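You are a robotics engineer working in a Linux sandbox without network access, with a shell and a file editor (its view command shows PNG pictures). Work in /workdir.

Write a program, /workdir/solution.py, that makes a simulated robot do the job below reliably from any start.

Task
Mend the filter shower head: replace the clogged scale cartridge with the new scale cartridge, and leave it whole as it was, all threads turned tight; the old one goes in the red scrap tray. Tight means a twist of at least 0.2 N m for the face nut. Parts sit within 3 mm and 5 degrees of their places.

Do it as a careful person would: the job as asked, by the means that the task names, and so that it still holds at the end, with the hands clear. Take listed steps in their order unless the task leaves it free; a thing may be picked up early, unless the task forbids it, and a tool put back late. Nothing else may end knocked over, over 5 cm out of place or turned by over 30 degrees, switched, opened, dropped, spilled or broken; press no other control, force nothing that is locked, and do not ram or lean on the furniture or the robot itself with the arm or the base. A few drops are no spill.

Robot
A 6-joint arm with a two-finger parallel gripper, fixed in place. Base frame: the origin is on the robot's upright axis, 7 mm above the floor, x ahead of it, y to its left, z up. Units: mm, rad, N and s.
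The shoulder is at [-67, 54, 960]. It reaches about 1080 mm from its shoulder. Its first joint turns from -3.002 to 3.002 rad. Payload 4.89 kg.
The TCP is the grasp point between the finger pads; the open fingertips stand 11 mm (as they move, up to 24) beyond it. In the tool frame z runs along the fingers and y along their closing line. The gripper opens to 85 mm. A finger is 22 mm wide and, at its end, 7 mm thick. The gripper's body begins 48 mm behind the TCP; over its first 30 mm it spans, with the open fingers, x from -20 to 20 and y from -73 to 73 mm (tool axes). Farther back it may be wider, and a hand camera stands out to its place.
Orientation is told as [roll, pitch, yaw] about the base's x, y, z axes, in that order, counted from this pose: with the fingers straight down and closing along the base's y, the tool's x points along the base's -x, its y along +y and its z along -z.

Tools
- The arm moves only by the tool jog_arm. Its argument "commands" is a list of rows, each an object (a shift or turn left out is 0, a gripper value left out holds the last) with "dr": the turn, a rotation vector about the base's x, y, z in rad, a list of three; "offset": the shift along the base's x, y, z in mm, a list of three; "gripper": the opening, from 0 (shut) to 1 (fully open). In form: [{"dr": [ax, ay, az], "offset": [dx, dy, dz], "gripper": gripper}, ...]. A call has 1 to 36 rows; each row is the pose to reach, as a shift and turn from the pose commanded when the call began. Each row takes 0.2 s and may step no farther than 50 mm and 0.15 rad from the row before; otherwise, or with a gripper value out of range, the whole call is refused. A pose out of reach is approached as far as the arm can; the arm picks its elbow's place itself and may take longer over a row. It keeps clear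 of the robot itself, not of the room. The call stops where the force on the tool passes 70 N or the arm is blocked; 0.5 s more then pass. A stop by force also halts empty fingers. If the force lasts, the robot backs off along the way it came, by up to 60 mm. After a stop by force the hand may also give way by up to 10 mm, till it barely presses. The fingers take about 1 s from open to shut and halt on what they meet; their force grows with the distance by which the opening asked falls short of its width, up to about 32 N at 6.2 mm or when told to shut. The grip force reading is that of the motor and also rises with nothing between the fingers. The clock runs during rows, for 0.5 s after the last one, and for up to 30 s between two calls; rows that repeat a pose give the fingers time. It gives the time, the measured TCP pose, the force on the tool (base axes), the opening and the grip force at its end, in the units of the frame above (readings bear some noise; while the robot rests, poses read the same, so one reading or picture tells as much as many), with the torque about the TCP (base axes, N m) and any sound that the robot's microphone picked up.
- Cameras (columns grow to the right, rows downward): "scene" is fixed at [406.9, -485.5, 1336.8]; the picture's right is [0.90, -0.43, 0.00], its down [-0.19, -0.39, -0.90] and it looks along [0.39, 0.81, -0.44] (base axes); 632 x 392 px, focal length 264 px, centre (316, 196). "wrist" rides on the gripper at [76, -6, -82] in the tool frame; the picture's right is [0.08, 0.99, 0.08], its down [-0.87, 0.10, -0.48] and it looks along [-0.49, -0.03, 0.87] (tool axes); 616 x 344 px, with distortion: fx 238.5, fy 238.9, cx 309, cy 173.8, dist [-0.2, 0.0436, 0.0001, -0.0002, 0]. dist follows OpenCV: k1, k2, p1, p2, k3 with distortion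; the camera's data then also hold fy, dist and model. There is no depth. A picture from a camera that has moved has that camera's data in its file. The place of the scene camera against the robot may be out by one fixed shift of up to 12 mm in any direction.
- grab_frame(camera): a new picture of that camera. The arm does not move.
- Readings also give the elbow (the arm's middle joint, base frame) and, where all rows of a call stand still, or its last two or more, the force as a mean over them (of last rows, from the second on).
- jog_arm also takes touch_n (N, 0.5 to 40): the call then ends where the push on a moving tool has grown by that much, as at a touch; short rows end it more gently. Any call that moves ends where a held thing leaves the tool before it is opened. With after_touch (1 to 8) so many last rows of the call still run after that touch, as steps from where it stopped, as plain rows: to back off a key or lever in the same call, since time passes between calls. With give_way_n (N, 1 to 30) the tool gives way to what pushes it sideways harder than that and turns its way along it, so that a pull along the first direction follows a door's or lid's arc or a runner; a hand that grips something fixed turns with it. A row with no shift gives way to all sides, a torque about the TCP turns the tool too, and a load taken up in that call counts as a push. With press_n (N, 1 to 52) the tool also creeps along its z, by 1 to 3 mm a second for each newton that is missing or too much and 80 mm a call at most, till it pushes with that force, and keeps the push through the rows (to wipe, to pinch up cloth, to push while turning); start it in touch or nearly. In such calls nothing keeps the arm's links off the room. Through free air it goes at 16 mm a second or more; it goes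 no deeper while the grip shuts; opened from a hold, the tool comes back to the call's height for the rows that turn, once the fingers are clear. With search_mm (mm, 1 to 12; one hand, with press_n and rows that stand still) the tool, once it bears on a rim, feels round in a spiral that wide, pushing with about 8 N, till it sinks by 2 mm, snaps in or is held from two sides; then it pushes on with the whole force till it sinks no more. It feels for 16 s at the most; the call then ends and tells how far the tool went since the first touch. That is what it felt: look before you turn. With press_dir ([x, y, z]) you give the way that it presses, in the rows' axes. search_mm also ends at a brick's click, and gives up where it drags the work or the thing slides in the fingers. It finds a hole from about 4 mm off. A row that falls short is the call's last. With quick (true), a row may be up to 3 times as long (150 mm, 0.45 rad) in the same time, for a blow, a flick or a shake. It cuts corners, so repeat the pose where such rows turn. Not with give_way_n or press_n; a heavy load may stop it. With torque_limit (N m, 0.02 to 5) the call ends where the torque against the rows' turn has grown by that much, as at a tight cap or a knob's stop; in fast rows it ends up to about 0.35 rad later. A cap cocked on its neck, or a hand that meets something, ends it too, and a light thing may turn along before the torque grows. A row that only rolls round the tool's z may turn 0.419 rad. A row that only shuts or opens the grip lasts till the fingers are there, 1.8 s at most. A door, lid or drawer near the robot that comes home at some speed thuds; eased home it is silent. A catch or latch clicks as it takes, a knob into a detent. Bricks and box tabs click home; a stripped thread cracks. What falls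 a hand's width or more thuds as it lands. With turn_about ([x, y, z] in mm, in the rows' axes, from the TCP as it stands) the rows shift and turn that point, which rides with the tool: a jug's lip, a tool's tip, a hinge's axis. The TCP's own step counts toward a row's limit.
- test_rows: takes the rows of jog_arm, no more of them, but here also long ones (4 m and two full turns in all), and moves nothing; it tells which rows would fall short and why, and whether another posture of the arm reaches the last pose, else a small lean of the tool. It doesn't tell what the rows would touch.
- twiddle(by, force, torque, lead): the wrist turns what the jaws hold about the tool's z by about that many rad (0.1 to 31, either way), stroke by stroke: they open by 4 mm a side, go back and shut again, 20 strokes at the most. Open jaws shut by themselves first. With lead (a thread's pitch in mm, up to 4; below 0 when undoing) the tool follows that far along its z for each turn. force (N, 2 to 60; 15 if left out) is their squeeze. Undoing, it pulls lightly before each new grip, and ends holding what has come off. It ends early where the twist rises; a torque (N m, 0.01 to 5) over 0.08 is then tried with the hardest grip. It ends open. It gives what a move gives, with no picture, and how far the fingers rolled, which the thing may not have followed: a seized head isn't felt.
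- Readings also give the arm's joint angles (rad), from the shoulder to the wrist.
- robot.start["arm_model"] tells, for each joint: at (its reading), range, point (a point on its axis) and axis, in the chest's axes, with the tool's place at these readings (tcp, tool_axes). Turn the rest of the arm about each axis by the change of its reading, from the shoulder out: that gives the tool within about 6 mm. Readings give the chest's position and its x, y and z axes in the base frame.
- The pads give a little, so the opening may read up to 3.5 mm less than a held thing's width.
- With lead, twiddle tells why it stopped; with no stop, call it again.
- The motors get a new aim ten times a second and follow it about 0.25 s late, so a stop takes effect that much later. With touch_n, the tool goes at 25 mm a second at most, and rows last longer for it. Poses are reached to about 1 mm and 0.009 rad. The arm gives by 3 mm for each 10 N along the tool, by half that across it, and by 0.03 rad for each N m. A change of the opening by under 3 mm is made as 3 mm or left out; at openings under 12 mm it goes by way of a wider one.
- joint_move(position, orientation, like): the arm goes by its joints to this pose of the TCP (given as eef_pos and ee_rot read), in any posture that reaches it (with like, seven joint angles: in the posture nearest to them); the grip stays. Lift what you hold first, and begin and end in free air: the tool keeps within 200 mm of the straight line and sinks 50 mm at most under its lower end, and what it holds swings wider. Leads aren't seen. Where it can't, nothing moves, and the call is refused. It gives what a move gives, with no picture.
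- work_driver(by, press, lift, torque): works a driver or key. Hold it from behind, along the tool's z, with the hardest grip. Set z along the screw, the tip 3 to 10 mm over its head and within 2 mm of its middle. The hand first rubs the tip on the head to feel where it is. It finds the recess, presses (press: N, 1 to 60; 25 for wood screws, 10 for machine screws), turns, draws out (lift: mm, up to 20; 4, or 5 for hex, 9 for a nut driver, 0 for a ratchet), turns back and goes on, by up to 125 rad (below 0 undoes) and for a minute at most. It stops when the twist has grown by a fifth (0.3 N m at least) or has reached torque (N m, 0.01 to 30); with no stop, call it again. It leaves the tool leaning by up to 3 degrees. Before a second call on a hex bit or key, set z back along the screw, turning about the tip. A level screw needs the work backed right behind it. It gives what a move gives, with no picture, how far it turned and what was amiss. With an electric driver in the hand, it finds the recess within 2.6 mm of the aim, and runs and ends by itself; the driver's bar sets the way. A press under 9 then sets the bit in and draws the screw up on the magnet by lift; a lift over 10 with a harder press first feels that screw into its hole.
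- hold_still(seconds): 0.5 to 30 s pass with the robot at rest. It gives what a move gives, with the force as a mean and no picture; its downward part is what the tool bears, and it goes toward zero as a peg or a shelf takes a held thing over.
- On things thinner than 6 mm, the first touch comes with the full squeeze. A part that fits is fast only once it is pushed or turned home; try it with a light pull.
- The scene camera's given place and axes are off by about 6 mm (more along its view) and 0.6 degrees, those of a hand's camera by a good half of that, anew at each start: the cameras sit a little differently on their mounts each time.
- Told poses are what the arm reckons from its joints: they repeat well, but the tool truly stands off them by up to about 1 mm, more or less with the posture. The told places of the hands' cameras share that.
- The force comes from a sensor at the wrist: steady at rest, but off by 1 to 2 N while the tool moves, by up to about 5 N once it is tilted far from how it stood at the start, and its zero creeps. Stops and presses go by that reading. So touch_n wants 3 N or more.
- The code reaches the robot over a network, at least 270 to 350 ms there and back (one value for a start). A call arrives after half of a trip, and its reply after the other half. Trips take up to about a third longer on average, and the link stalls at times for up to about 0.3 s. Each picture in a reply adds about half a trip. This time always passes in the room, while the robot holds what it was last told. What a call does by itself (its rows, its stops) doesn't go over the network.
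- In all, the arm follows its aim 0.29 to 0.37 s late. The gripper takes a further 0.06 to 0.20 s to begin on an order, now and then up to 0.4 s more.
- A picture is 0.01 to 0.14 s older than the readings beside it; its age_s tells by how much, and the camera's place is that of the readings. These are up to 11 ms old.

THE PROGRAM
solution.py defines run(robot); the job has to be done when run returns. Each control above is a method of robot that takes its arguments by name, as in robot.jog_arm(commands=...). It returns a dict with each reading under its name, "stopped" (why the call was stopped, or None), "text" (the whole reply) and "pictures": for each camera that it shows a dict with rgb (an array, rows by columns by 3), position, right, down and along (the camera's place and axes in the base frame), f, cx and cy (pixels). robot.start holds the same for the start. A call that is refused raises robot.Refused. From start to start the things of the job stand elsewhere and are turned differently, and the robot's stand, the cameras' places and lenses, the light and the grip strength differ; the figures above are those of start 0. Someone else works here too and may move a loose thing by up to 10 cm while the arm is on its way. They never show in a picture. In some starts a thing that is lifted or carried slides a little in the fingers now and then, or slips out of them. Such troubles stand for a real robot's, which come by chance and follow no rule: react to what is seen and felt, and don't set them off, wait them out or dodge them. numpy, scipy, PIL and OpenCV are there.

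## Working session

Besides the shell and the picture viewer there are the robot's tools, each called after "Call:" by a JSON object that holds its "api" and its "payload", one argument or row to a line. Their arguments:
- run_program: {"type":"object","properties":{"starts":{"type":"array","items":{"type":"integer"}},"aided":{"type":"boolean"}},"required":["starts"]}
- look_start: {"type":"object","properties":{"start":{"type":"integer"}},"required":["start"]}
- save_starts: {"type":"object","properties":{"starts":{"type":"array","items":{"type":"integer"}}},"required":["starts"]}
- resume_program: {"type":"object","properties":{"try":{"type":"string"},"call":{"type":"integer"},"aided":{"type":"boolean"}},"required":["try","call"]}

Start 0 reads:
clock: 0.0
eef_pos: [112.3, 462.5, 1081.3]
ee_rot: [0.0, 0.0, -0.002]
wrist_force: [0.1, -0.2, -0.1]
ft_torque: [0.02, 0.01, 0.0]
finger_gap: 85.1
grasp_force: 0.1
joint angles: [1.166, -0.098, 0.0, 1.822, 1.723, 1.571, 1.168]
elbow: [36.9, -35.0, 1383.1]
chest position: [-0.1, -0.1, 960.0]
chest axes: [[1.0, 0.0, 0.0], [0.0, 1.0, 0.0], [0.0, 0.0, 1.0]]
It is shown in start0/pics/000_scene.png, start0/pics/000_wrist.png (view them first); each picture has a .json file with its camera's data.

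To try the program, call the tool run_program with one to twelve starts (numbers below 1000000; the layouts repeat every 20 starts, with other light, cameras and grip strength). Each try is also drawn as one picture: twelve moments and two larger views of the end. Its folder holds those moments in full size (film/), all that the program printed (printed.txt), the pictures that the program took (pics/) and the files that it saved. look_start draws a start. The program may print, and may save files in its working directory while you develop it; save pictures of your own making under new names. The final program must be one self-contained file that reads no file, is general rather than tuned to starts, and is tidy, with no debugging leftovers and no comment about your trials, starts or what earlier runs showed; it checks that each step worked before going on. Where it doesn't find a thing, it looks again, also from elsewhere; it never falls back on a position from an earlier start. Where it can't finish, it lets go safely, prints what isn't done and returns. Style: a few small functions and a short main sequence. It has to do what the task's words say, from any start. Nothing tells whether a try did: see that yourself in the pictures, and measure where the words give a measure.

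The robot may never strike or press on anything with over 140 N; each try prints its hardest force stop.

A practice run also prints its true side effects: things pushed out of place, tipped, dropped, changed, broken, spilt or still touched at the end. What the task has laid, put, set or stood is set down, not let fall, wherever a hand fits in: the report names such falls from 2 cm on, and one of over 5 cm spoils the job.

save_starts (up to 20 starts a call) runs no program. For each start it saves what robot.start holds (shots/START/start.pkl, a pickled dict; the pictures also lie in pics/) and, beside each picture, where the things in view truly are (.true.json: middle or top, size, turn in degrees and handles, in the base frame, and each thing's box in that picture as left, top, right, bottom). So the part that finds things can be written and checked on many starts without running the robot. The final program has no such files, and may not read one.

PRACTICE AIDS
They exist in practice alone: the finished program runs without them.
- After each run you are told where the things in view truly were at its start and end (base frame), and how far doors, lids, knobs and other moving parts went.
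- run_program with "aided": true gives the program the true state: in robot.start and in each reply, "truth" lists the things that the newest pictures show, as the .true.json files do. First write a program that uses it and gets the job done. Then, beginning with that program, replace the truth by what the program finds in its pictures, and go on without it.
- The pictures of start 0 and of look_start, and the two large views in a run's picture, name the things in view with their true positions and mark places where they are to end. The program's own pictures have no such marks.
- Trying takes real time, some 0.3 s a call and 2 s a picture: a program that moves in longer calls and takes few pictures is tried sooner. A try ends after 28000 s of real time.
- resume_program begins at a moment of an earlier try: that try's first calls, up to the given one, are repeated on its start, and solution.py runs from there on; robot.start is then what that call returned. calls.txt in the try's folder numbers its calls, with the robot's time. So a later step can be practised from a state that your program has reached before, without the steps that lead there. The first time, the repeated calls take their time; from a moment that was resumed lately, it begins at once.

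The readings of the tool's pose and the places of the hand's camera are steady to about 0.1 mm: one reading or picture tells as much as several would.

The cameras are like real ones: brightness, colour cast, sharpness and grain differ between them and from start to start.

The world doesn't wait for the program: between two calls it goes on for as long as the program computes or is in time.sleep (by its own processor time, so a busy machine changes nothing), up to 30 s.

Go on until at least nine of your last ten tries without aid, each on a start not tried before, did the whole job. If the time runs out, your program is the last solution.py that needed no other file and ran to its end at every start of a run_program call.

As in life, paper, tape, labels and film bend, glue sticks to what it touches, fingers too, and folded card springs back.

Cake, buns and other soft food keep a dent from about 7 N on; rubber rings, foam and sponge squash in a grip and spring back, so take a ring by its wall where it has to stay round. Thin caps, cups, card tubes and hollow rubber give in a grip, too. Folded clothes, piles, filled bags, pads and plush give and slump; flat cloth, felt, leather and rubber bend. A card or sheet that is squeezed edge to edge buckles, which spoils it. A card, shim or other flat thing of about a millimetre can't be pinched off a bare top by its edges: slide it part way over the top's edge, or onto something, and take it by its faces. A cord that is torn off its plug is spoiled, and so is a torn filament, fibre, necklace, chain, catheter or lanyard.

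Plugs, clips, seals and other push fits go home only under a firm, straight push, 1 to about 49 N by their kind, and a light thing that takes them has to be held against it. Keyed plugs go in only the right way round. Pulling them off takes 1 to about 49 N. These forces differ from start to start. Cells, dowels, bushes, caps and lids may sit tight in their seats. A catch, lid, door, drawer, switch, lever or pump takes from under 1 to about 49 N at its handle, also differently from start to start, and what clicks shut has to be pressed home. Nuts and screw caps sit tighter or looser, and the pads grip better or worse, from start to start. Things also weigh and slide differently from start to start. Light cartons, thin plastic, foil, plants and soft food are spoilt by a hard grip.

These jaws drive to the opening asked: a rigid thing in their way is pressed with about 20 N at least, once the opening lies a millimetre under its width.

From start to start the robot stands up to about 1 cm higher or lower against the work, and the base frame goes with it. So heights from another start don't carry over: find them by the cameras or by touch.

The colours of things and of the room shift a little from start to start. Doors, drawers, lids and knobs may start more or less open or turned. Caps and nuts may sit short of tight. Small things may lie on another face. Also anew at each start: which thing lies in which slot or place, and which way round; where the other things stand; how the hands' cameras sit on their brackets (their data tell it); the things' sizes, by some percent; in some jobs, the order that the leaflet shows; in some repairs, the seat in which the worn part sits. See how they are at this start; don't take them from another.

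```bash
cd /workdir; ls -laR . | head -50; cat start0/pics/*.json; nproc; free -g; python3 -c "import cv2, scipy, numpy; print(cv2.__version__, scipy.__version__, numpy.__version__)"
```

```text
.:
total 16
drwxr-xr-x  4 agent agent 4096 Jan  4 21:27 .
drwxr-xr-x 22 root  root  4096 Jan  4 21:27 ..
drwxr-xr-x  2 agent agent 4096 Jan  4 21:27 pics
drwxr-xr-x  3 agent agent 4096 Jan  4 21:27 start0

./pics:
total 8
drwxr-xr-x 2 agent agent 4096 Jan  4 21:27 .
drwxr-xr-x 4 agent agent 4096 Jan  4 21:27 ..

./start0:
total 12
drwxr-xr-x 3 agent agent 4096 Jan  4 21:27 .
drwxr-xr-x 4 agent agent 4096 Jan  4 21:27 ..
drwxr-xr-x 2 agent agent 4096 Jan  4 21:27 pics

./start0/pics:
total 616
drwxr-xr-x 2 agent agent   4096 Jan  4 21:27 .
drwxr-xr-x 3 agent agent   4096 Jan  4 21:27 ..
-rw-r--r-- 1 agent agent    195 Jan  1  1970 000_scene.json
-rw-r--r-- 1 agent agent 367716 Jan  1  1970 000_scene.png
-rw-r--r-- 1 agent agent    273 Jan  1  1970 000_wrist.json
-rw-r--r-- 1 agent agent 241924 Jan  1  1970 000_wrist.png
{"position": [406.9, -485.5, 1336.8], "right": [0.9027, -0.4304, 0.0], "down": [-0.188, -0.3943, -0.8996], "along": [0.3871, 0.812, -0.4368], "f": 263.7, "cx": 316.0, "cy": 196.0, "age_s": 0.109}{"position": [36.2, 457.0, 1163.0], "right": [-0.0732, 0.9945, -0.0757], "down": [0.8696, 0.1007, 0.4833], "along": [0.4883, -0.0305, -0.8721], "f": 238.5, "cx": 309.0, "cy": 173.8, "fy": 238.9, "dist": [-0.2, 0.0436, 0.0001, -0.0002, 0], "model": "radial", "age_s": 0.029}2
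               total        used        free      shared  buff/cache   available
Mem:               3           0           3           0           0           3
Swap:              0           0           0
4.12.0 1.16.1 2.3.5
```

View /workdir/start0/pics/000_scene.png

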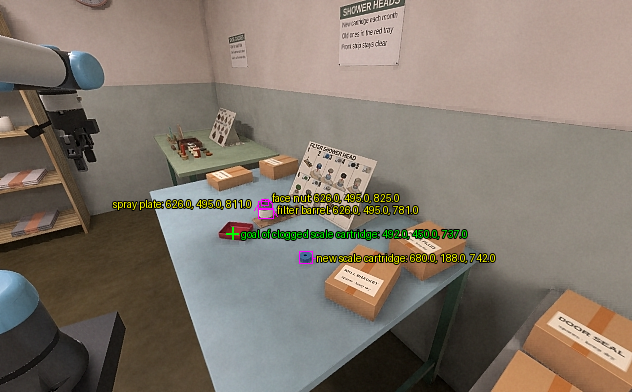

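View /workdir/start0/pics/000_wrist.png

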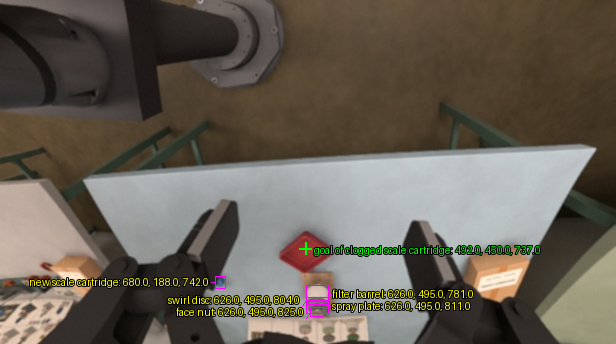

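Call:
{"api": "save_starts", "payload": {
  "starts": [0,1,2,3,4,5,6,7,8,9,10,11,12,13,14,15,16,17,18,19]
}}

```text
shots/0: start.pkl, pics/000_scene.true.json, pics/000_wrist.true.json
shots/1: start.pkl, pics/000_scene.true.json, pics/000_wrist.true.json
shots/2: start.pkl, pics/000_scene.true.json, pics/000_wrist.true.json
shots/3: start.pkl, pics/000_scene.true.json, pics/000_wrist.true.json
shots/4: start.pkl, pics/000_scene.true.json, pics/000_wrist.true.json
shots/5: start.pkl, pics/000_scene.true.json, pics/000_wrist.true.json
shots/6: start.pkl, pics/000_scene.true.json, pics/000_wrist.true.json
shots/7: start.pkl, pics/000_scene.true.json, pics/000_wrist.true.json
shots/8: start.pkl, pics/000_scene.true.json, pics/000_wrist.true.json
shots/9: start.pkl, pics/000_scene.true.json, pics/000_wrist.true.json
shots/10: start.pkl, pics/000_scene.true.json, pics/000_wrist.true.json
shots/11: start.pkl, pics/000_scene.true.json, pics/000_wrist.true.json
shots/12: start.pkl, pics/000_scene.true.json, pics/000_wrist.true.json
shots/13: start.pkl, pics/000_scene.true.json, pics/000_wrist.true.json
shots/14: start.pkl, pics/000_scene.true.json, pics/000_wrist.true.json
shots/15: start.pkl, pics/000_scene.true.json, pics/000_wrist.true.json
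shots/16: start.pkl, pics/000_scene.true.json, pics/000_wrist.true.json
shots/17: start.pkl, pics/000_scene.true.json, pics/000_wrist.true.json
shots/18: start.pkl, pics/000_scene.true.json, pics/000_wrist.true.json
shots/19: start.pkl, pics/000_scene.true.json, pics/000_wrist.true.json
```

```bash
cd /workdir; ls shots/0 shots/0/pics; cat shots/0/pics/*.true.json; python3 -c "
import pickle
d=pickle.load(open('shots/0/start.pkl','rb'))
for k,v in d.items():
    if k=='pictures':
        for c,p in v.items(): print(c,{a:(b if a!='rgb' else b.shape) for a,b in p.items()})
    else: print(k,v)
"
```

```text
shots/0:
pics
start.pkl

shots/0/pics:
000_scene.json
000_scene.png
000_scene.true.json
000_wrist.json
000_wrist.png
000_wrist.true.json
{"time_s": 0.0, "things": [{"name": "new scale cartridge", "centre": [680.0, 188.0, 742.0], "size": [42.0, 42.0, 18.0], "yaw": 62.0, "tilt": 0, "foot_top_z": [733.0, 751.0], "box": [299, 251, 312, 263]}, {"name": "filter barrel", "centre": [626.0, 495.0, 781.0], "size": [58.0, 58.0, 36.0], "yaw": 11.0, "tilt": 0, "foot_top_z": [763.0, 800.0], "box": [258, 208, 273, 218]}, {"name": "swirl disc", "centre": [626.0, 495.0, 804.0], "size": [58.0, 58.0, 8.0], "yaw": 11.0, "tilt": 0, "foot_top_z": [799.0, 808.0]}, {"name": "spray plate", "centre": [626.0, 495.0, 811.0], "size": [58.0, 58.0, 8.0], "yaw": 11.0, "tilt": 0, "foot_top_z": [807.0, 815.0], "box": [258, 201, 272, 209]}, {"name": "face nut", "centre": [626.0, 495.0, 825.0], "size": [30.0, 30.0, 15.0], "yaw": 52.0, "tilt": 0, "foot_top_z": [817.0, 832.0], "box": [261, 199, 268, 205]}, {"name": "red scrap tray", "top": [492.0, 450.0, 737.0], "size": [98.0, 78.0], "yaw": 145.0}]}{"time_s": 0.0, "things": [{"name": "new scale cartridge", "centre": [680.0, 188.0, 742.0], "size": [42.0, 42.0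, 18.0], "yaw": 62.0, "tilt": 0, "foot_top_z": [733.0, 751.0], "box": [215, 276, 225, 288]}, {"name": "filter barrel", "centre": [626.0, 495.0, 781.0], "size": [58.0, 58.0, 36.0], "yaw": 11.0, "tilt": 0, "foot_top_z": [763.0, 800.0], "box": [306, 285, 328, 301]}, {"name": "swirl disc", "centre": [626.0, 495.0, 804.0], "size": [58.0, 58.0, 8.0], "yaw": 11.0, "tilt": 0, "foot_top_z": [799.0, 808.0], "box": [306, 297, 328, 304]}, {"name": "spray plate", "centre": [626.0, 495.0, 811.0], "size": [58.0, 58.0, 8.0], "yaw": 11.0, "tilt": 0, "foot_top_z": [807.0, 815.0], "box": [306, 300, 328, 313]}, {"name": "face nut", "centre": [626.0, 495.0, 825.0], "size": [30.0, 30.0, 15.0], "yaw": 52.0, "tilt": 0, "foot_top_z": [817.0, 832.0], "box": [310, 307, 323, 316]}, {"name": "red scrap tray", "top": [492.0, 450.0, 737.0], "size": [98.0, 78.0], "yaw": 145.0}]}stopped None
text clock: 0.0
eef_pos: [112.3, 462.5, 1081.3]
ee_rot: [0.0, 0.0, -0.002]
wrist_force: [0.1, -0.2, -0.1]
ft_torque: [0.02, 0.01, 0.0]
finger_gap: 85.1
grasp_force: 0.1
joint angles: [1.166, -0.098, 0.0, 1.822, 1.723, 1.571, 1.168]
elbow: [36.9, -35.0, 1383.1]
chest position: [-0.1, -0.1, 960.0]
chest axes: [[1.0, 0.0, 0.0], [0.0, 1.0, 0.0], [0.0, 0.0, 1.0]]
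clock 0.0
eef_pos [112.3, 462.5, 1081.3]
ee_rot [0.0, 0.0, -0.002]
wrist_force [0.1, -0.2, -0.1]
ft_torque [0.02, 0.01, 0.0]
finger_gap 85.1
grasp_force 0.1
joint angles [1.166, -0.098, 0.0, 1.822, 1.723, 1.571, 1.168]
elbow [36.9, -35.0, 1383.1]
chest position [-0.1, -0.1, 960.0]
chest axes [[1.0, 0.0, 0.0], [0.0, 1.0, 0.0], [0.0, 0.0, 1.0]]
scene {'position': array([ 406.9, -485.5, 1336.8]), 'right': array([ 0.9027, -0.4304,  0.    ]), 'down': array([-0.188 , -0.3943, -0.8996]), 'along': array([ 0.3871,  0.812 , -0.4368]), 'f': 263.7, 'cx': 316.0, 'cy': 196.0, 'age_s': 0.109, 'rgb': (392, 632, 3)}
wrist {'position': array([  36.2,  457. , 1163. ]), 'right': array([-0.0732,  0.9945, -0.0757]), 'down': array([0.8696, 0.1007, 0.4833]), 'along': array([ 0.4883, -0.0305, -0.8721]), 'f': 238.5, 'cx': 309.0, 'cy': 173.8, 'fy': 238.9, 'dist': array([-2.00e-01,  4.36e-02,  1.00e-04, -2.00e-04,  0.00e+00]), 'model': 'radial', 'age_s': 0.029, 'rgb': (344, 616, 3)}
arm_model {'at': [1.16605, -0.09809, 0.0, 1.82143, 1.72316, 1.57045, 1.16728], 'range': [[-2.96706, 2.96706], [-1.65806, 1.95477], [0.0, 0.0], [0.03491, 2.86234], [-1.15192, 4.76475], [-2.96706, 2.96706], [-3.05433, 3.05433]], 'point': [[60.0, 0.0, 0.0], [-66.9, 54.3, 0.0], [-66.9, 54.3, 0.0], [37.2, -35.5, 423.0], [189.7, 320.7, 363.4], [73.0, 370.7, 363.4], [112.3, 462.6, 263.4]], 'axis': [[0.0, 0.0, 1.0], [-0.9192, 0.3937, 0.0], [0.0, 0.0, 0.0], [-0.9192, 0.3937, 0.0], [0.9192, -0.3937, 0.0], [-0.3937, -0.9192, 0.0001], [-0.0004, 0.0, -1.0]], 'slides': [False, False, False, False, False, False, False], 'tcp': [112.3, 462.6, 121.3], 'tool_axes': [[-1.0, 0.0012, 0.0004], [0.0012, 1.0, 0.0], [-0.0004, 0.0, -1.0]]}
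```

```bash
cd /workdir; mkdir -p dev; python3 -c "
import cv2,numpy as np
for n,r in enumerate([range(0,6),range(6,12),range(12,18)]):
    ims=[cv2.imread(f'shots/{i}/pics/000_scene.png') for i in r]
    cv2.imwrite(f'dev/m{n}.png',np.vstack([np.hstack(ims[i:i+2]) for i in range(0,6,2)]))
"
```

```text
(no output)
```

View /workdir/dev/m0.png

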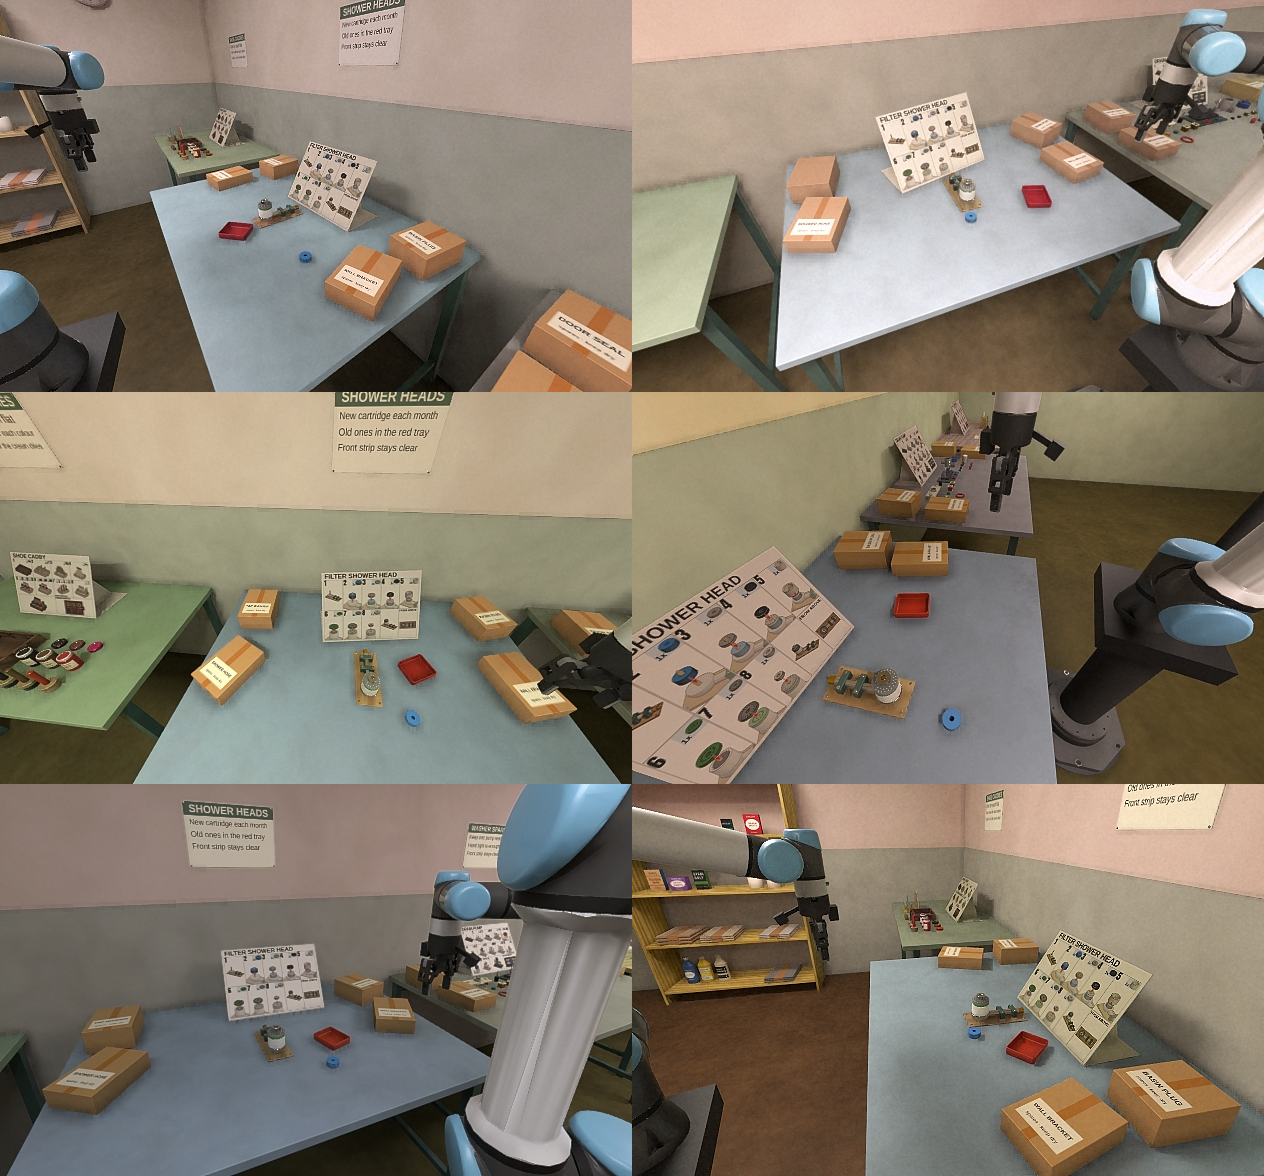

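View /workdir/dev/m1.png

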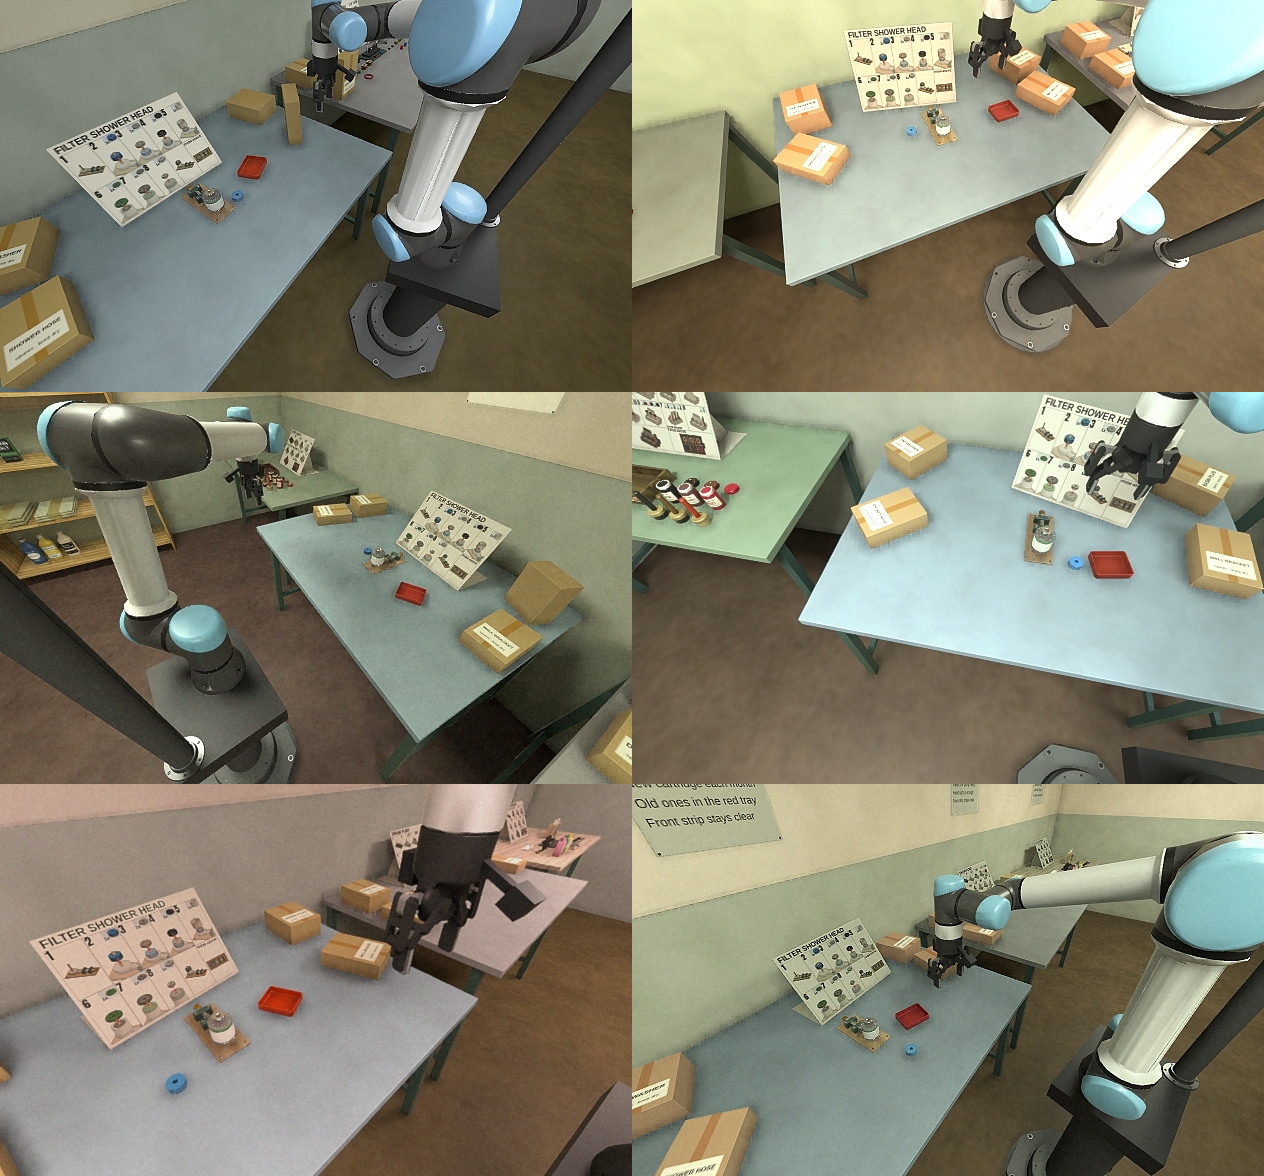

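```bash
cd /workdir; python3 -c "
import json,pickle
for i in range(20):
    d=pickle.load(open(f'shots/{i}/start.pkl','rb'))
    T={}
    for c in ['scene','wrist']:
        for t in json.load(open(f'shots/{i}/pics/000_{c}.true.json'))['things']: T[t['name']]=t
    print(i,d['eef_pos'],d['ee_rot'],d['pictures']['scene']['position'],d['pictures']['scene']['f'],d['pictures']['wrist']['f'])
    print('   ','; '.join(f\"{n[:9]} {[int(x) for x in t.get('centre',t.get('top'))]} {[int(x) for x in t['size']][1:]} y{int(t['yaw'])}\" for n,t in T.items()))
"
```

```text
0 [112.3, 462.5, 1081.3] [0.0, 0.0, -0.002] [ 406.9 -485.5 1336.8] 263.7 238.5
    new scale [680, 188, 742] [42, 18] y62; filter ba [626, 495, 781] [58, 36] y11; swirl dis [626, 495, 804] [58, 8] y11; spray pla [626, 495, 811] [58, 8] y11; face nut [626, 495, 825] [30, 15] y52; red scrap [492, 450, 737] [78] y145
1 [482.5, -213.2, 1073.0] [-0.002, 0.0, 0.0] [  62.2  643.8 1491.3] 303.3 261.9
    new scale [715, 215, 740] [42, 18] y129; filter ba [806, 180, 779] [58, 36] y-6; swirl dis [806, 180, 802] [58, 8] y-6; spray pla [806, 180, 810] [58, 8] y-6; face nut [806, 180, 821] [30, 15] y-6; red scrap [698, -63, 735] [78] y155; scrap tra [698, -63, 744] [90, 25] y155
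2 [539.2, 71.7, 1074.0] [-0.002, 0.0, 0.002] [ 233.5  503.6 1495.7] 210.2 270.1
    new scale [558, 278, 744] [42, 18] y34; filter ba [612, 421, 784] [58, 36] y10; swirl dis [612, 421, 806] [58, 8] y10; spray pla [612, 421, 814] [58, 8] y10; face nut [612, 421, 826] [30, 15] y-153; red scrap [740, 251, 739] [78] y-54; wall brac [765, -89, 765] [210, 60] y-66; scrap tra [740, 251, 748] [90, 25] y-54
3 [494.8, 131.6, 1115.7] [0.0, 0.0, 0.0] [ 405.2  638.4 1335.6] 235.7 246.0
    new scale [463, 473, 745] [42, 18] y-45; filter ba [623, 479, 785] [58, 36] y12; swirl dis [623, 479, 807] [58, 8] y12; spray pla [623, 479, 815] [58, 8] y12; face nut [623, 479, 827] [30, 15] y117; red scrap [715, 209, 740] [78] y-156; scrap tra [715, 209, 749] [90, 25] y-156
4 [489.9, -231.9, 1038.0] [-0.004, 0.0, 0.0] [  63.5  490.1 1347.9] 309.8 224.7
    new scale [709, -57, 752] [42, 18] y66; filter ba [880, 52, 791] [58, 36] y-12; swirl dis [880, 52, 813] [58, 8] y-12; spray pla [880, 52, 821] [58, 8] y-12; face nut [880, 52, 834] [30, 15] y-90; red scrap [824, -145, 746] [78] y4; scrap tra [824, -145, 755] [90, 25] y4
5 [453.6, 244.6, 1042.7] [0.005, 0.002, -0.007] [ 407.3 -635.5 1341.2] 320.8 274.5
    new scale [854, 105, 746] [42, 18] y-129; filter ba [920, 179, 785] [58, 36] y-14; swirl dis [920, 179, 807] [58, 8] y-14; spray pla [920, 179, 815] [58, 8] y-14; face nut [920, 179, 827] [30, 15] y-14; red scrap [956, -33, 741] [78] y27
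6 [502.9, -268.7, 1030.7] [0.002, 0.0, 0.0] [ 224.1  489.2 1504.1] 261.3 329.2
    new scale [739, 13, 755] [42, 18] y-14; filter ba [776, 87, 794] [58, 36] y-14; swirl dis [776, 87, 817] [58, 8] y-14; spray pla [776, 87, 825] [58, 8] y-14; face nut [776, 87, 836] [30, 15] y99; red scrap [764, -139, 750] [78] y-80; wall brac [703, -408, 851] [210, 60] y-59; scrap tra [764, -139, 759] [90, 25] y-80
7 [598.1, 3.2, 1042.5] [0.0, 0.0, 0.0] [  57.8  495.2 1489.5] 245.8 263.1
    new scale [786, 212, 742] [42, 18] y138; filter ba [706, 106, 781] [58, 36] y-9; swirl dis [706, 106, 804] [58, 8] y-9; spray pla [706, 106, 812] [58, 8] y-9; face nut [706, 106, 824] [30, 15] y-28; red scrap [678, -188, 737] [78] y-97; scrap tra [678, -188, 746] [90, 25] y-97
8 [437.6, 454.2, 1070.8] [0.002, 0.0, 0.0] [  57.7 -489.3 1499.6] 252.4 258.9
    new scale [921, 240, 749] [42, 18] y23; filter ba [872, 131, 788] [58, 36] y-7; spray pla [872, 131, 819] [58, 8] y-7; face nut [872, 131, 831] [30, 15] y-25; red scrap [840, -97, 744] [78] y-65
9 [585.3, 256.7, 1088.5] [0.002, -0.002, 0.0] [  59.4  501.7 1503.6] 294.3 250.7
    new scale [659, 213, 756] [42, 18] y54; filter ba [695, 323, 795] [58, 36] y-2; swirl dis [695, 323, 818] [58, 8] y-2; spray pla [695, 323, 826] [58, 8] y-2; face nut [695, 323, 837] [30, 15] y-2; red scrap [667, 111, 751] [78] y-80; scrap tra [667, 111, 760] [90, 25] y-80
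10 [418.4, 186.8, 1124.3] [0.0, -0.002, 0.0] [ 231.6  492.  1339.8] 291.0 240.4
    new scale [721, 537, 748] [42, 18] y-133; filter ba [781, 399, 787] [58, 36] y8; swirl dis [781, 399, 810] [58, 8] y8; spray pla [781, 399, 818] [58, 8] y8; face nut [781, 399, 829] [30, 15] y8; red scrap [825, 210, 743] [78] y37
11 [523.2, 200.0, 1021.5] [0.0, 0.002, -0.002] [  60.5  640.3 1499.5] 259.6 278.9
    new scale [574, 336, 748] [42, 18] y156; filter ba [721, 407, 787] [58, 36] y13; swirl dis [721, 407, 809] [58, 8] y13; spray pla [721, 407, 817] [58, 8] y13; face nut [721, 407, 831] [30, 15] y151; red scrap [706, 235, 742] [78] y-95; scrap tra [706, 235, 751] [90, 25] y-95
12 [552.8, 89.6, 1104.1] [-0.005, 0.002, 0.0] [ 413.4 -638.7 1355.5] 253.1 290.4
    new scale [656, 252, 757] [42, 18] y70; filter ba [722, 408, 796] [58, 36] y4; swirl dis [722, 408, 818] [58, 8] y4; spray pla [722, 408, 826] [58, 8] y4; face nut [722, 408, 837] [30, 15] y4; red scrap [761, 223, 751] [78] y-92; scrap tra [761, 223, 760] [90, 25] y-92
13 [502.1, -208.0, 1087.6] [-0.002, -0.002, -0.002] [  55.9  489.8 1504.5] 275.7 238.7
    new scale [778, 81, 755] [42, 18] y-103; filter ba [770, 243, 795] [58, 36] y1; swirl dis [770, 243, 817] [58, 8] y1; spray pla [770, 243, 825] [58, 8] y1; face nut [770, 243, 839] [30, 15] y-19; red scrap [584, 205, 750] [78] y-134
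14 [481.3, 283.5, 1053.5] [0.0, 0.0, 0.0] [  62.2  502.  1337.8] 298.4 273.4
    new scale [642, 149, 748] [42, 18] y-15; filter ba [695, 307, 787] [58, 36] y6; swirl dis [695, 307, 810] [58, 8] y6; spray pla [695, 307, 818] [58, 8] y6; face nut [695, 307, 829] [30, 15] y6; red scrap [748, 45, 743] [78] y-61
15 [426.7, 281.2, 1015.6] [0.0, 0.002, 0.002] [ 221.8  489.3 1329.8] 237.0 231.2
    new scale [743, 372, 741] [42, 18] y-27; filter ba [852, 354, 781] [58, 36] y-1; swirl dis [852, 354, 803] [58, 8] y-1; spray pla [852, 354, 811] [58, 8] y-1; face nut [852, 354, 824] [30, 15] y91; red scrap [851, 149, 736] [78] y94
16 [573.6, 126.7, 1084.6] [0.0, -0.002, 0.002] [ 402.4 -484.7 1512.2] 248.4 262.1
    new scale [701, 87, 758] [42, 18] y23; filter ba [831, 331, 798] [58, 36] y1; spray pla [831, 331, 828] [58, 8] y1; face nut [831, 331, 842] [30, 15] y-59; red scrap [915, 146, 753] [78] y-91
17 [350.5, 372.7, 1113.1] [0.0, 0.0, 0.0] [ 224.5  634.8 1343.5] 264.4 238.3
    new scale [736, 229, 749] [42, 18] y-88; filter ba [753, 370, 788] [58, 36] y6; swirl dis [753, 370, 811] [58, 8] y6; spray pla [753, 370, 819] [58, 8] y6; face nut [753, 370, 832] [30, 15] y8; red scrap [788, 123, 744] [78] y-66
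18 [542.5, 139.8, 1056.0] [0.002, 0.0, -0.001] [ 404.5  496.  1486.8] 317.9 259.7
    new scale [875, 391, 741] [42, 18] y-50; filter ba [713, 517, 780] [58, 36] y14; swirl dis [713, 517, 803] [58, 8] y14; spray pla [713, 517, 810] [58, 8] y14; face nut [713, 517, 823] [30, 15] y-168; red scrap [630, 298, 736] [78] y-57; scrap tra [630, 298, 744] [90, 25] y-57
19 [529.7, -308.1, 1087.6] [0.0, 0.0, 0.002] [ 223.2  634.2 1500.6] 287.9 260.0
    new scale [752, 63, 746] [42, 18] y-146; filter ba [898, 101, 785] [58, 36] y-10; swirl dis [898, 101, 807] [58, 8] y-10; spray pla [898, 101, 815] [58, 8] y-10; face nut [898, 101, 829] [30, 15] y136; red scrap [881, -31, 740] [78] y-163
```

```bash
cd /workdir; cat > dev/base.py <<'EOF'
import numpy as np, cv2, pickle
from scipy.spatial.transform import Rotation as Rot

def rot_of(r): return Rot.from_euler('xyz', r['ee_rot'])
class Arm:
    def __init__(s, robot):
        s.r=robot; s.last=robot.start
        s.p=np.array(s.last['eef_pos'],float); s.R=rot_of(s.last); s.g=min(1,s.last['finger_gap']/85)
        s.n=0
    def go(s,p=None,R=None,g=None,step=40,hold=0,**kw):
        p=s.p if p is None else np.array(p,float); R=s.R if R is None else R
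        d=p-s.p; w=(R*s.R.inv()).as_rotvec()
        n=max(1,int(np.ceil(np.linalg.norm(d)/step)),int(np.ceil(np.linalg.norm(w)/0.14)))
        rows=[dict(offset=list(map(float,d*i/n)),dr=list(map(float,w*i/n))) for i in list(range(1,n+1))+[n]*hold]
        if g is not None:
            for r in rows: r['gripper']=g
        s.last=s.r.jog_arm(commands=rows,**kw)
        if s.last['stopped'] or kw: s.sync()
        else: s.p=p; s.R=R
        return s.last
    def sync(s):
        s.p=np.array(s.last['eef_pos'],float); s.R=rot_of(s.last)
    def snap(s,name,cam='wrist'):
        r=s.r.grab_frame(camera=cam)
        pickle.dump(r,open(f'{name}.pkl','wb'))
        return r
def things(r):
    t=r['truth']
    return t
EOF
cat dev/base.py > solution.py; cat >> solution.py <<'EOF'
def run(robot):
    print(robot.start['truth'])
    a=Arm(robot)
    H=np.array([626,495,825.])
    r=a.go([500,495,1080]); print(r.keys(), r['text'], r['pictures'].keys())
    r=a.go([626,495,950]); print(r['text'])
    r=a.go([626,495,880]); print(r['text'])
    r=a.go([700,515,940],Rot.from_euler('xyz',[0,-0.5,0.19])); print(r['text'])
    r=a.go([760,530,920],Rot.from_euler('xyz',[0,-0.5,0.19])); print(r['text'])
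    r=a.go([560,495,940],Rot.from_euler('xyz',[0,0,0])); print(r['text'])
    r=a.go([560,495,830],Rot.from_euler('xyz',[0,0,0])); print(r['text'])
    r=a.go([570,495,790],Rot.from_euler('xyz',[0,-0.3,0])); print(r['text'])
    r=a.snap('x'); print(r.keys(), r['text'])
EOF
```

```text
(no output)
```

Call:
{"api": "run_program", "payload": {
  "starts": [0],
  "aided": true
}}

```text
start 0: the program ran to its end; ended at 16 s after 9 calls; force stops 0; side effects: none; picture: runs/002_start0/film.png
truly, at the start (base frame, mm): new scale cartridge middle [680.0, 188.0, 742.0], turned 62.0 degrees; filter barrel middle [626.0, 495.0, 781.0], turned 11.0 degrees; swirl disc middle [626.0, 495.0, 804.0], turned 11.0 degrees; spray plate middle [626.0, 495.0, 811.0], turned 11.0 degrees; face nut middle [626.0, 495.0, 825.0], turned 52.0 degrees; red scrap tray top [492.0, 450.0, 737.0], turned 145.0 degrees
truly, at the end (base frame, mm): new scale cartridge middle [680.0, 188.0, 742.0], turned 62.0 degrees; filter barrel middle [626.0, 495.0, 781.0], turned 11.0 degrees; swirl disc middle [626.0, 495.0, 804.0], turned 11.0 degrees; spray plate middle [626.0, 495.0, 811.0], turned 11.0 degrees; face nut middle [626.0, 495.0, 825.0], turned 52.0 degrees; red scrap tray top [492.0, 450.0, 737.0], turned 145.0 degrees; scrap tray middle [492.0, 450.0, 745.0], turned 145.0 degrees; leaflet middle [933.0, 496.0, 866.0], turned -75.0 degrees
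t_force: [0.5, -0.2, -0.2]
ft_torque: [0.03, 0.07, 0.02]
finger_gap: 85.1
grasp_force: 0.0
joint angles: [0.539, 0.723, 0.0, 1.258, 1.981, 1.571, 0.541]
elbow: [298.1, 150.0, 1279.0]
joints allow a turn about the tool's z of: [2.443, -3.491]
chest position: [-0.1, -0.1, 960.0]
chest axes: [[1.0, 0.0, 0.0], [0.0, 1.0, 0.0], [0.0, 0.0, 1.0]]
clock: 8.2
eef_pos: [700.2, 515.4, 940.4]
ee_rot: [0.002, -0.498, 0.187]
wrist_force: [0.8, -1.0, 1.3]
ft_torque: [0.13, 0.21, 0.07]
finger_gap: 85.1
grasp_force: 0.1
joint angles: [0.565, 0.693, 0.0, 1.353, 2.513, 1.745, 0.337]
elbow: [285.1, 151.1, 1287.1]
joints allow a turn about the tool's z of: [2.618, -3.316]
chest position: [-0.1, -0.1, 960.0]
chest axes: [[1.0, 0.0, 0.0], [0.0, 1.0, 0.0], [0.0, 0.0, 1.0]]
clock: 9.6
eef_pos: [759.5, 530.3, 920.0]
ee_rot: [0.002, -0.496, 0.187]
wrist_force: [1.1, -0.8, 1.5]
ft_torque: [0.11, 0.25, 0.07]
finger_gap: 85.1
grasp_force: 0.0
joint angles: [0.541, 0.838, 0.0, 1.143, 2.452, 1.735, 0.314]
elbow: [327.0, 169.0, 1244.1]
joints allow a turn about the tool's z of: [2.618, -3.316]
chest position: [-0.1, -0.1, 960.0]
chest axes: [[1.0, 0.0, 0.0], [0.0, 1.0, 0.0], [0.0, 0.0, 1.0]]
clock: 11.9
eef_pos: [560.4, 494.6, 940.3]
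ee_rot: [0.0, -0.003, -0.002]
wrist_force: [-0.2, 0.4, 0.1]
ft_torque: [-0.05, 0.0, -0.01]
finger_gap: 85.1
grasp_force: 0.0
joint angles: [0.588, 0.555, 0.0, 1.379, 1.936, 1.573, 0.592]
elbow: [242.1, 130.2, 1320.9]
joints allow a turn about the tool's z of: [2.443, -3.491]
chest position: [-0.1, -0.1, 960.0]
chest axes: [[1.0, 0.0, 0.0], [0.0, 1.0, 0.0], [0.0, 0.0, 1.0]]
clock: 13.7
eef_pos: [560.1, 495.2, 830.0]
ee_rot: [-0.002, 0.0, -0.002]
wrist_force: [0.4, 0.0, 0.1]
ft_torque: [0.02, 0.07, 0.01]
finger_gap: 85.1
grasp_force: 0.0
joint angles: [0.59, 0.677, 0.0, 1.487, 2.162, 1.573, 0.592]
elbow: [276.9, 154.1, 1291.0]
joints allow a turn about the tool's z of: [2.443, -3.491]
chest position: [-0.1, -0.1, 960.0]
chest axes: [[1.0, 0.0, 0.0], [0.0, 1.0, 0.0], [0.0, 0.0, 1.0]]
clock: 15.3
eef_pos: [570.3, 495.2, 790.6]
ee_rot: [0.001, -0.296, -0.003]
wrist_force: [0.8, -0.3, 1.0]
ft_torque: [0.05, 0.17, 0.02]
finger_gap: 85.1
grasp_force: 0.1
joint angles: [0.641, 0.717, 0.0, 1.658, 2.615, 1.745, 0.623]
elbow: [279.8, 173.0, 1279.9]
joints allow a turn about the tool's z of: [2.443, -3.665]
chest position: [-0.1, -0.1, 960.0]
chest axes: [[1.0, 0.0, 0.0], [0.0, 1.0, 0.0], [0.0, 0.0, 1.0]]
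dict_keys(['stopped', 'text', 'taken', 'truth', 'pictures']) taken
```

```bash
cd /workdir; ls runs/002_start0 runs/002_start0/*/; head -30 runs/002_start0/printed.txt | cut -c1-1500; cat runs/002_start0/calls.txt | cut -c1-200
```

```text
runs/002_start0:
calls.txt
film
film.png
pics
printed.txt
solution.py
x.pkl

runs/002_start0/film/:
00_0s.png
01_0s.png
02_6s.png
03_6s.png
04_6s.png
05_6s.png
06_12s.png
07_12s.png
08_12s.png
09_12s.png
10_16s.png
11_16s.png

runs/002_start0/pics/:
000_scene.json
000_scene.png
000_wrist.json
000_wrist.png
011_wrist.json
011_wrist.png
[{'name': 'new scale cartridge', 'centre': [680.0, 188.0, 742.0], 'size': [42.0, 42.0, 18.0], 'yaw': 62.0, 'tilt': 0, 'foot_top_z': [733.0, 751.0]}, {'name': 'filter barrel', 'centre': [626.0, 495.0, 781.0], 'size': [58.0, 58.0, 36.0], 'yaw': 11.0, 'tilt': 0, 'foot_top_z': [763.0, 800.0]}, {'name': 'swirl disc', 'centre': [626.0, 495.0, 804.0], 'size': [58.0, 58.0, 8.0], 'yaw': 11.0, 'tilt': 0, 'foot_top_z': [799.0, 808.0]}, {'name': 'spray plate', 'centre': [626.0, 495.0, 811.0], 'size': [58.0, 58.0, 8.0], 'yaw': 11.0, 'tilt': 0, 'foot_top_z': [807.0, 815.0]}, {'name': 'face nut', 'centre': [626.0, 495.0, 825.0], 'size': [30.0, 30.0, 15.0], 'yaw': 52.0, 'tilt': 0, 'foot_top_z': [817.0, 832.0]}, {'name': 'red scrap tray', 'top': [492.0, 450.0, 737.0], 'size': [98.0, 78.0], 'yaw': 145.0}]
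dict_keys(['stopped', 'text', 'clock', 'eef_pos', 'ee_rot', 'wrist_force', 'ft_torque', 'finger_gap', 'grasp_force', 'joint angles', 'elbow', "joints allow a turn about the tool's z of", 'chest position', 'chest axes', 'truth', 'pictures']) clock: 2.9
eef_pos: [500.8, 495.0, 1079.6]
ee_rot: [0.0, 0.002, -0.002]
wrist_force: [0.3, 0.4, -0.2]
ft_torque: [-0.05, 0.04, -0.01]
finger_gap: 85.1
grasp_force: 0.0
joint angles: [0.639, 0.382, 0.0, 1.271, 1.651, 1.569, 0.641]
elbow: [183.0, 100.1, 1354.0]
joints allow a turn about the tool's z of: [2.269, -3.665]
chest position: [-0.1, -0.1, 960.0]
chest axes: [[1.0, -0.0001, 0.0], [0.0001, 1.0, 0.0], [0.0, 0.0, 1.0]] dict_keys([])
clock: 4.9
eef_pos: [626.7, 495.0, 950.3]
ee_rot: [0.0, 0.002, -0.002]
wrist_force: [-0.3, 0.0, -0.2]
ft_torque: [-0.01, -0.05, 0.0]
finger_gap: 85.1
grasp_force: 0.1
joint angles: [0.539, 0.665, 0.0, 1.169, 1.833, 1.569, 0.539]
elbow: [280.8, 140.9, 1295.0]
joints allow a turn about the tool's z of: [2.443, -3.491]
chest position: [-0.1, -0.1, 960.0]
chest axes: [[1.0, -0.0001, 0.0], [0.0001, 1.0, 0.0], [0.0, 0.0, 1.0]]
clock: 6.3
eef_pos: [626.3, 495.1, 880.2]
ee_rot: [0.0, 0.002, -0.002]
wrist_force: [0.5, -0.2, -0.2]
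ft_torque: [0.03, 0.07, 0.02]
1 2.9 s jog_arm
2 4.9 s jog_arm
3 6.3 s jog_arm
4 8.2 s jog_arm
5 9.6 s jog_arm
6 11.9 s jog_arm
7 13.7 s jog_arm
8 15.3 s jog_arm
9 15.7 s grab_frame
```

```bash
cd /workdir; cat dev/base.py > solution.py; cat >> solution.py <<'EOF'
def run(robot):
    a=Arm(robot)
    r=a.go([560,495,1080]); a.snap('a')
    r=a.go([626,495,950]); a.snap('b')
    r=a.go([626,495,860]); a.snap('c')
    r=a.go([700,470,940],Rot.from_euler('xyz',[0,-0.5,0.26]))
    r=a.go([820,470,890],Rot.from_euler('xyz',[0,-0.6,0.26])); a.snap('d')
    r=a.go([830,540,880],Rot.from_euler('xyz',[0,-0.6,0.26])); a.snap('d1')
    r=a.go([860,420,880],Rot.from_euler('xyz',[0,-0.6,0.26])); a.snap('d2')
    r=a.go([700,470,940],Rot.from_euler('xyz',[0,-0.5,0.26]))
    r=a.go([560,495,940],Rot.from_euler('xyz',[0,0,0])); 
    r=a.go([560,495,830],Rot.from_euler('xyz',[0,0,0])); a.snap('e')
    r=a.go([570,495,790],Rot.from_euler('xyz',[0,-0.3,0])); a.snap('f')
EOF
```

```text
(no output)
```

Call:
{"api": "run_program", "payload": {
  "starts": [0],
  "aided": true
}}

```text
start 0: the program ran to its end; ended at 29 s after 19 calls; force stops 0; side effects: none; picture: runs/003_start0/film.png
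truly, at the start (base frame, mm): new scale cartridge middle [680.0, 188.0, 742.0], turned 62.0 degrees; filter barrel middle [626.0, 495.0, 781.0], turned 11.0 degrees; swirl disc middle [626.0, 495.0, 804.0], turned 11.0 degrees; spray plate middle [626.0, 495.0, 811.0], turned 11.0 degrees; face nut middle [626.0, 495.0, 825.0], turned 52.0 degrees; red scrap tray top [492.0, 450.0, 737.0], turned 145.0 degrees
truly, at the end (base frame, mm): new scale cartridge middle [680.0, 188.0, 742.0], turned 62.0 degrees; filter barrel middle [626.0, 495.0, 781.0], turned 11.0 degrees; swirl disc middle [626.0, 495.0, 804.0], turned 11.0 degrees; spray plate middle [626.0, 495.0, 811.0], turned 11.0 degrees; face nut middle [626.0, 495.0, 825.0], turned 52.0 degrees; red scrap tray top [492.0, 450.0, 737.0], turned 145.0 degrees; scrap tray middle [492.0, 450.0, 745.0], turned 145.0 degrees; leaflet middle [933.0, 496.0, 866.0], turned -75.0 degrees
```

```bash
cd /workdir; cat > dev/show.py <<'EOF'
import sys,cv2,pickle,numpy as np
def load(f):
    if f.endswith('.pkl'):
        d=pickle.load(open(f,'rb')); p=list(d['pictures'].values())[0] if 'pictures' in d else d
        return p['rgb'][...,::-1].copy()
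    return cv2.imread(f)
if __name__=='__main__':
    out,cols,s=sys.argv[1],int(sys.argv[2]),float(sys.argv[3])
    ims=[cv2.resize(load(f),None,fx=s,fy=s,interpolation=cv2.INTER_CUBIC if s>1 else cv2.INTER_AREA) for f in sys.argv[4:]]
    while len(ims)%cols: ims.append(ims[0]*0)
    cv2.imwrite(out,np.vstack([np.hstack(ims[i:i+cols]) for i in range(0,len(ims),cols)]))
EOF
R=runs/003_start0; python3 dev/show.py dev/v1.png 2 1.3 $R/{a,b,c,d,e,f}.pkl;  python3 dev/show.py dev/v2.png 1 2.2 $R/{d1,d2}.pkl
```

```text
(no output)
```

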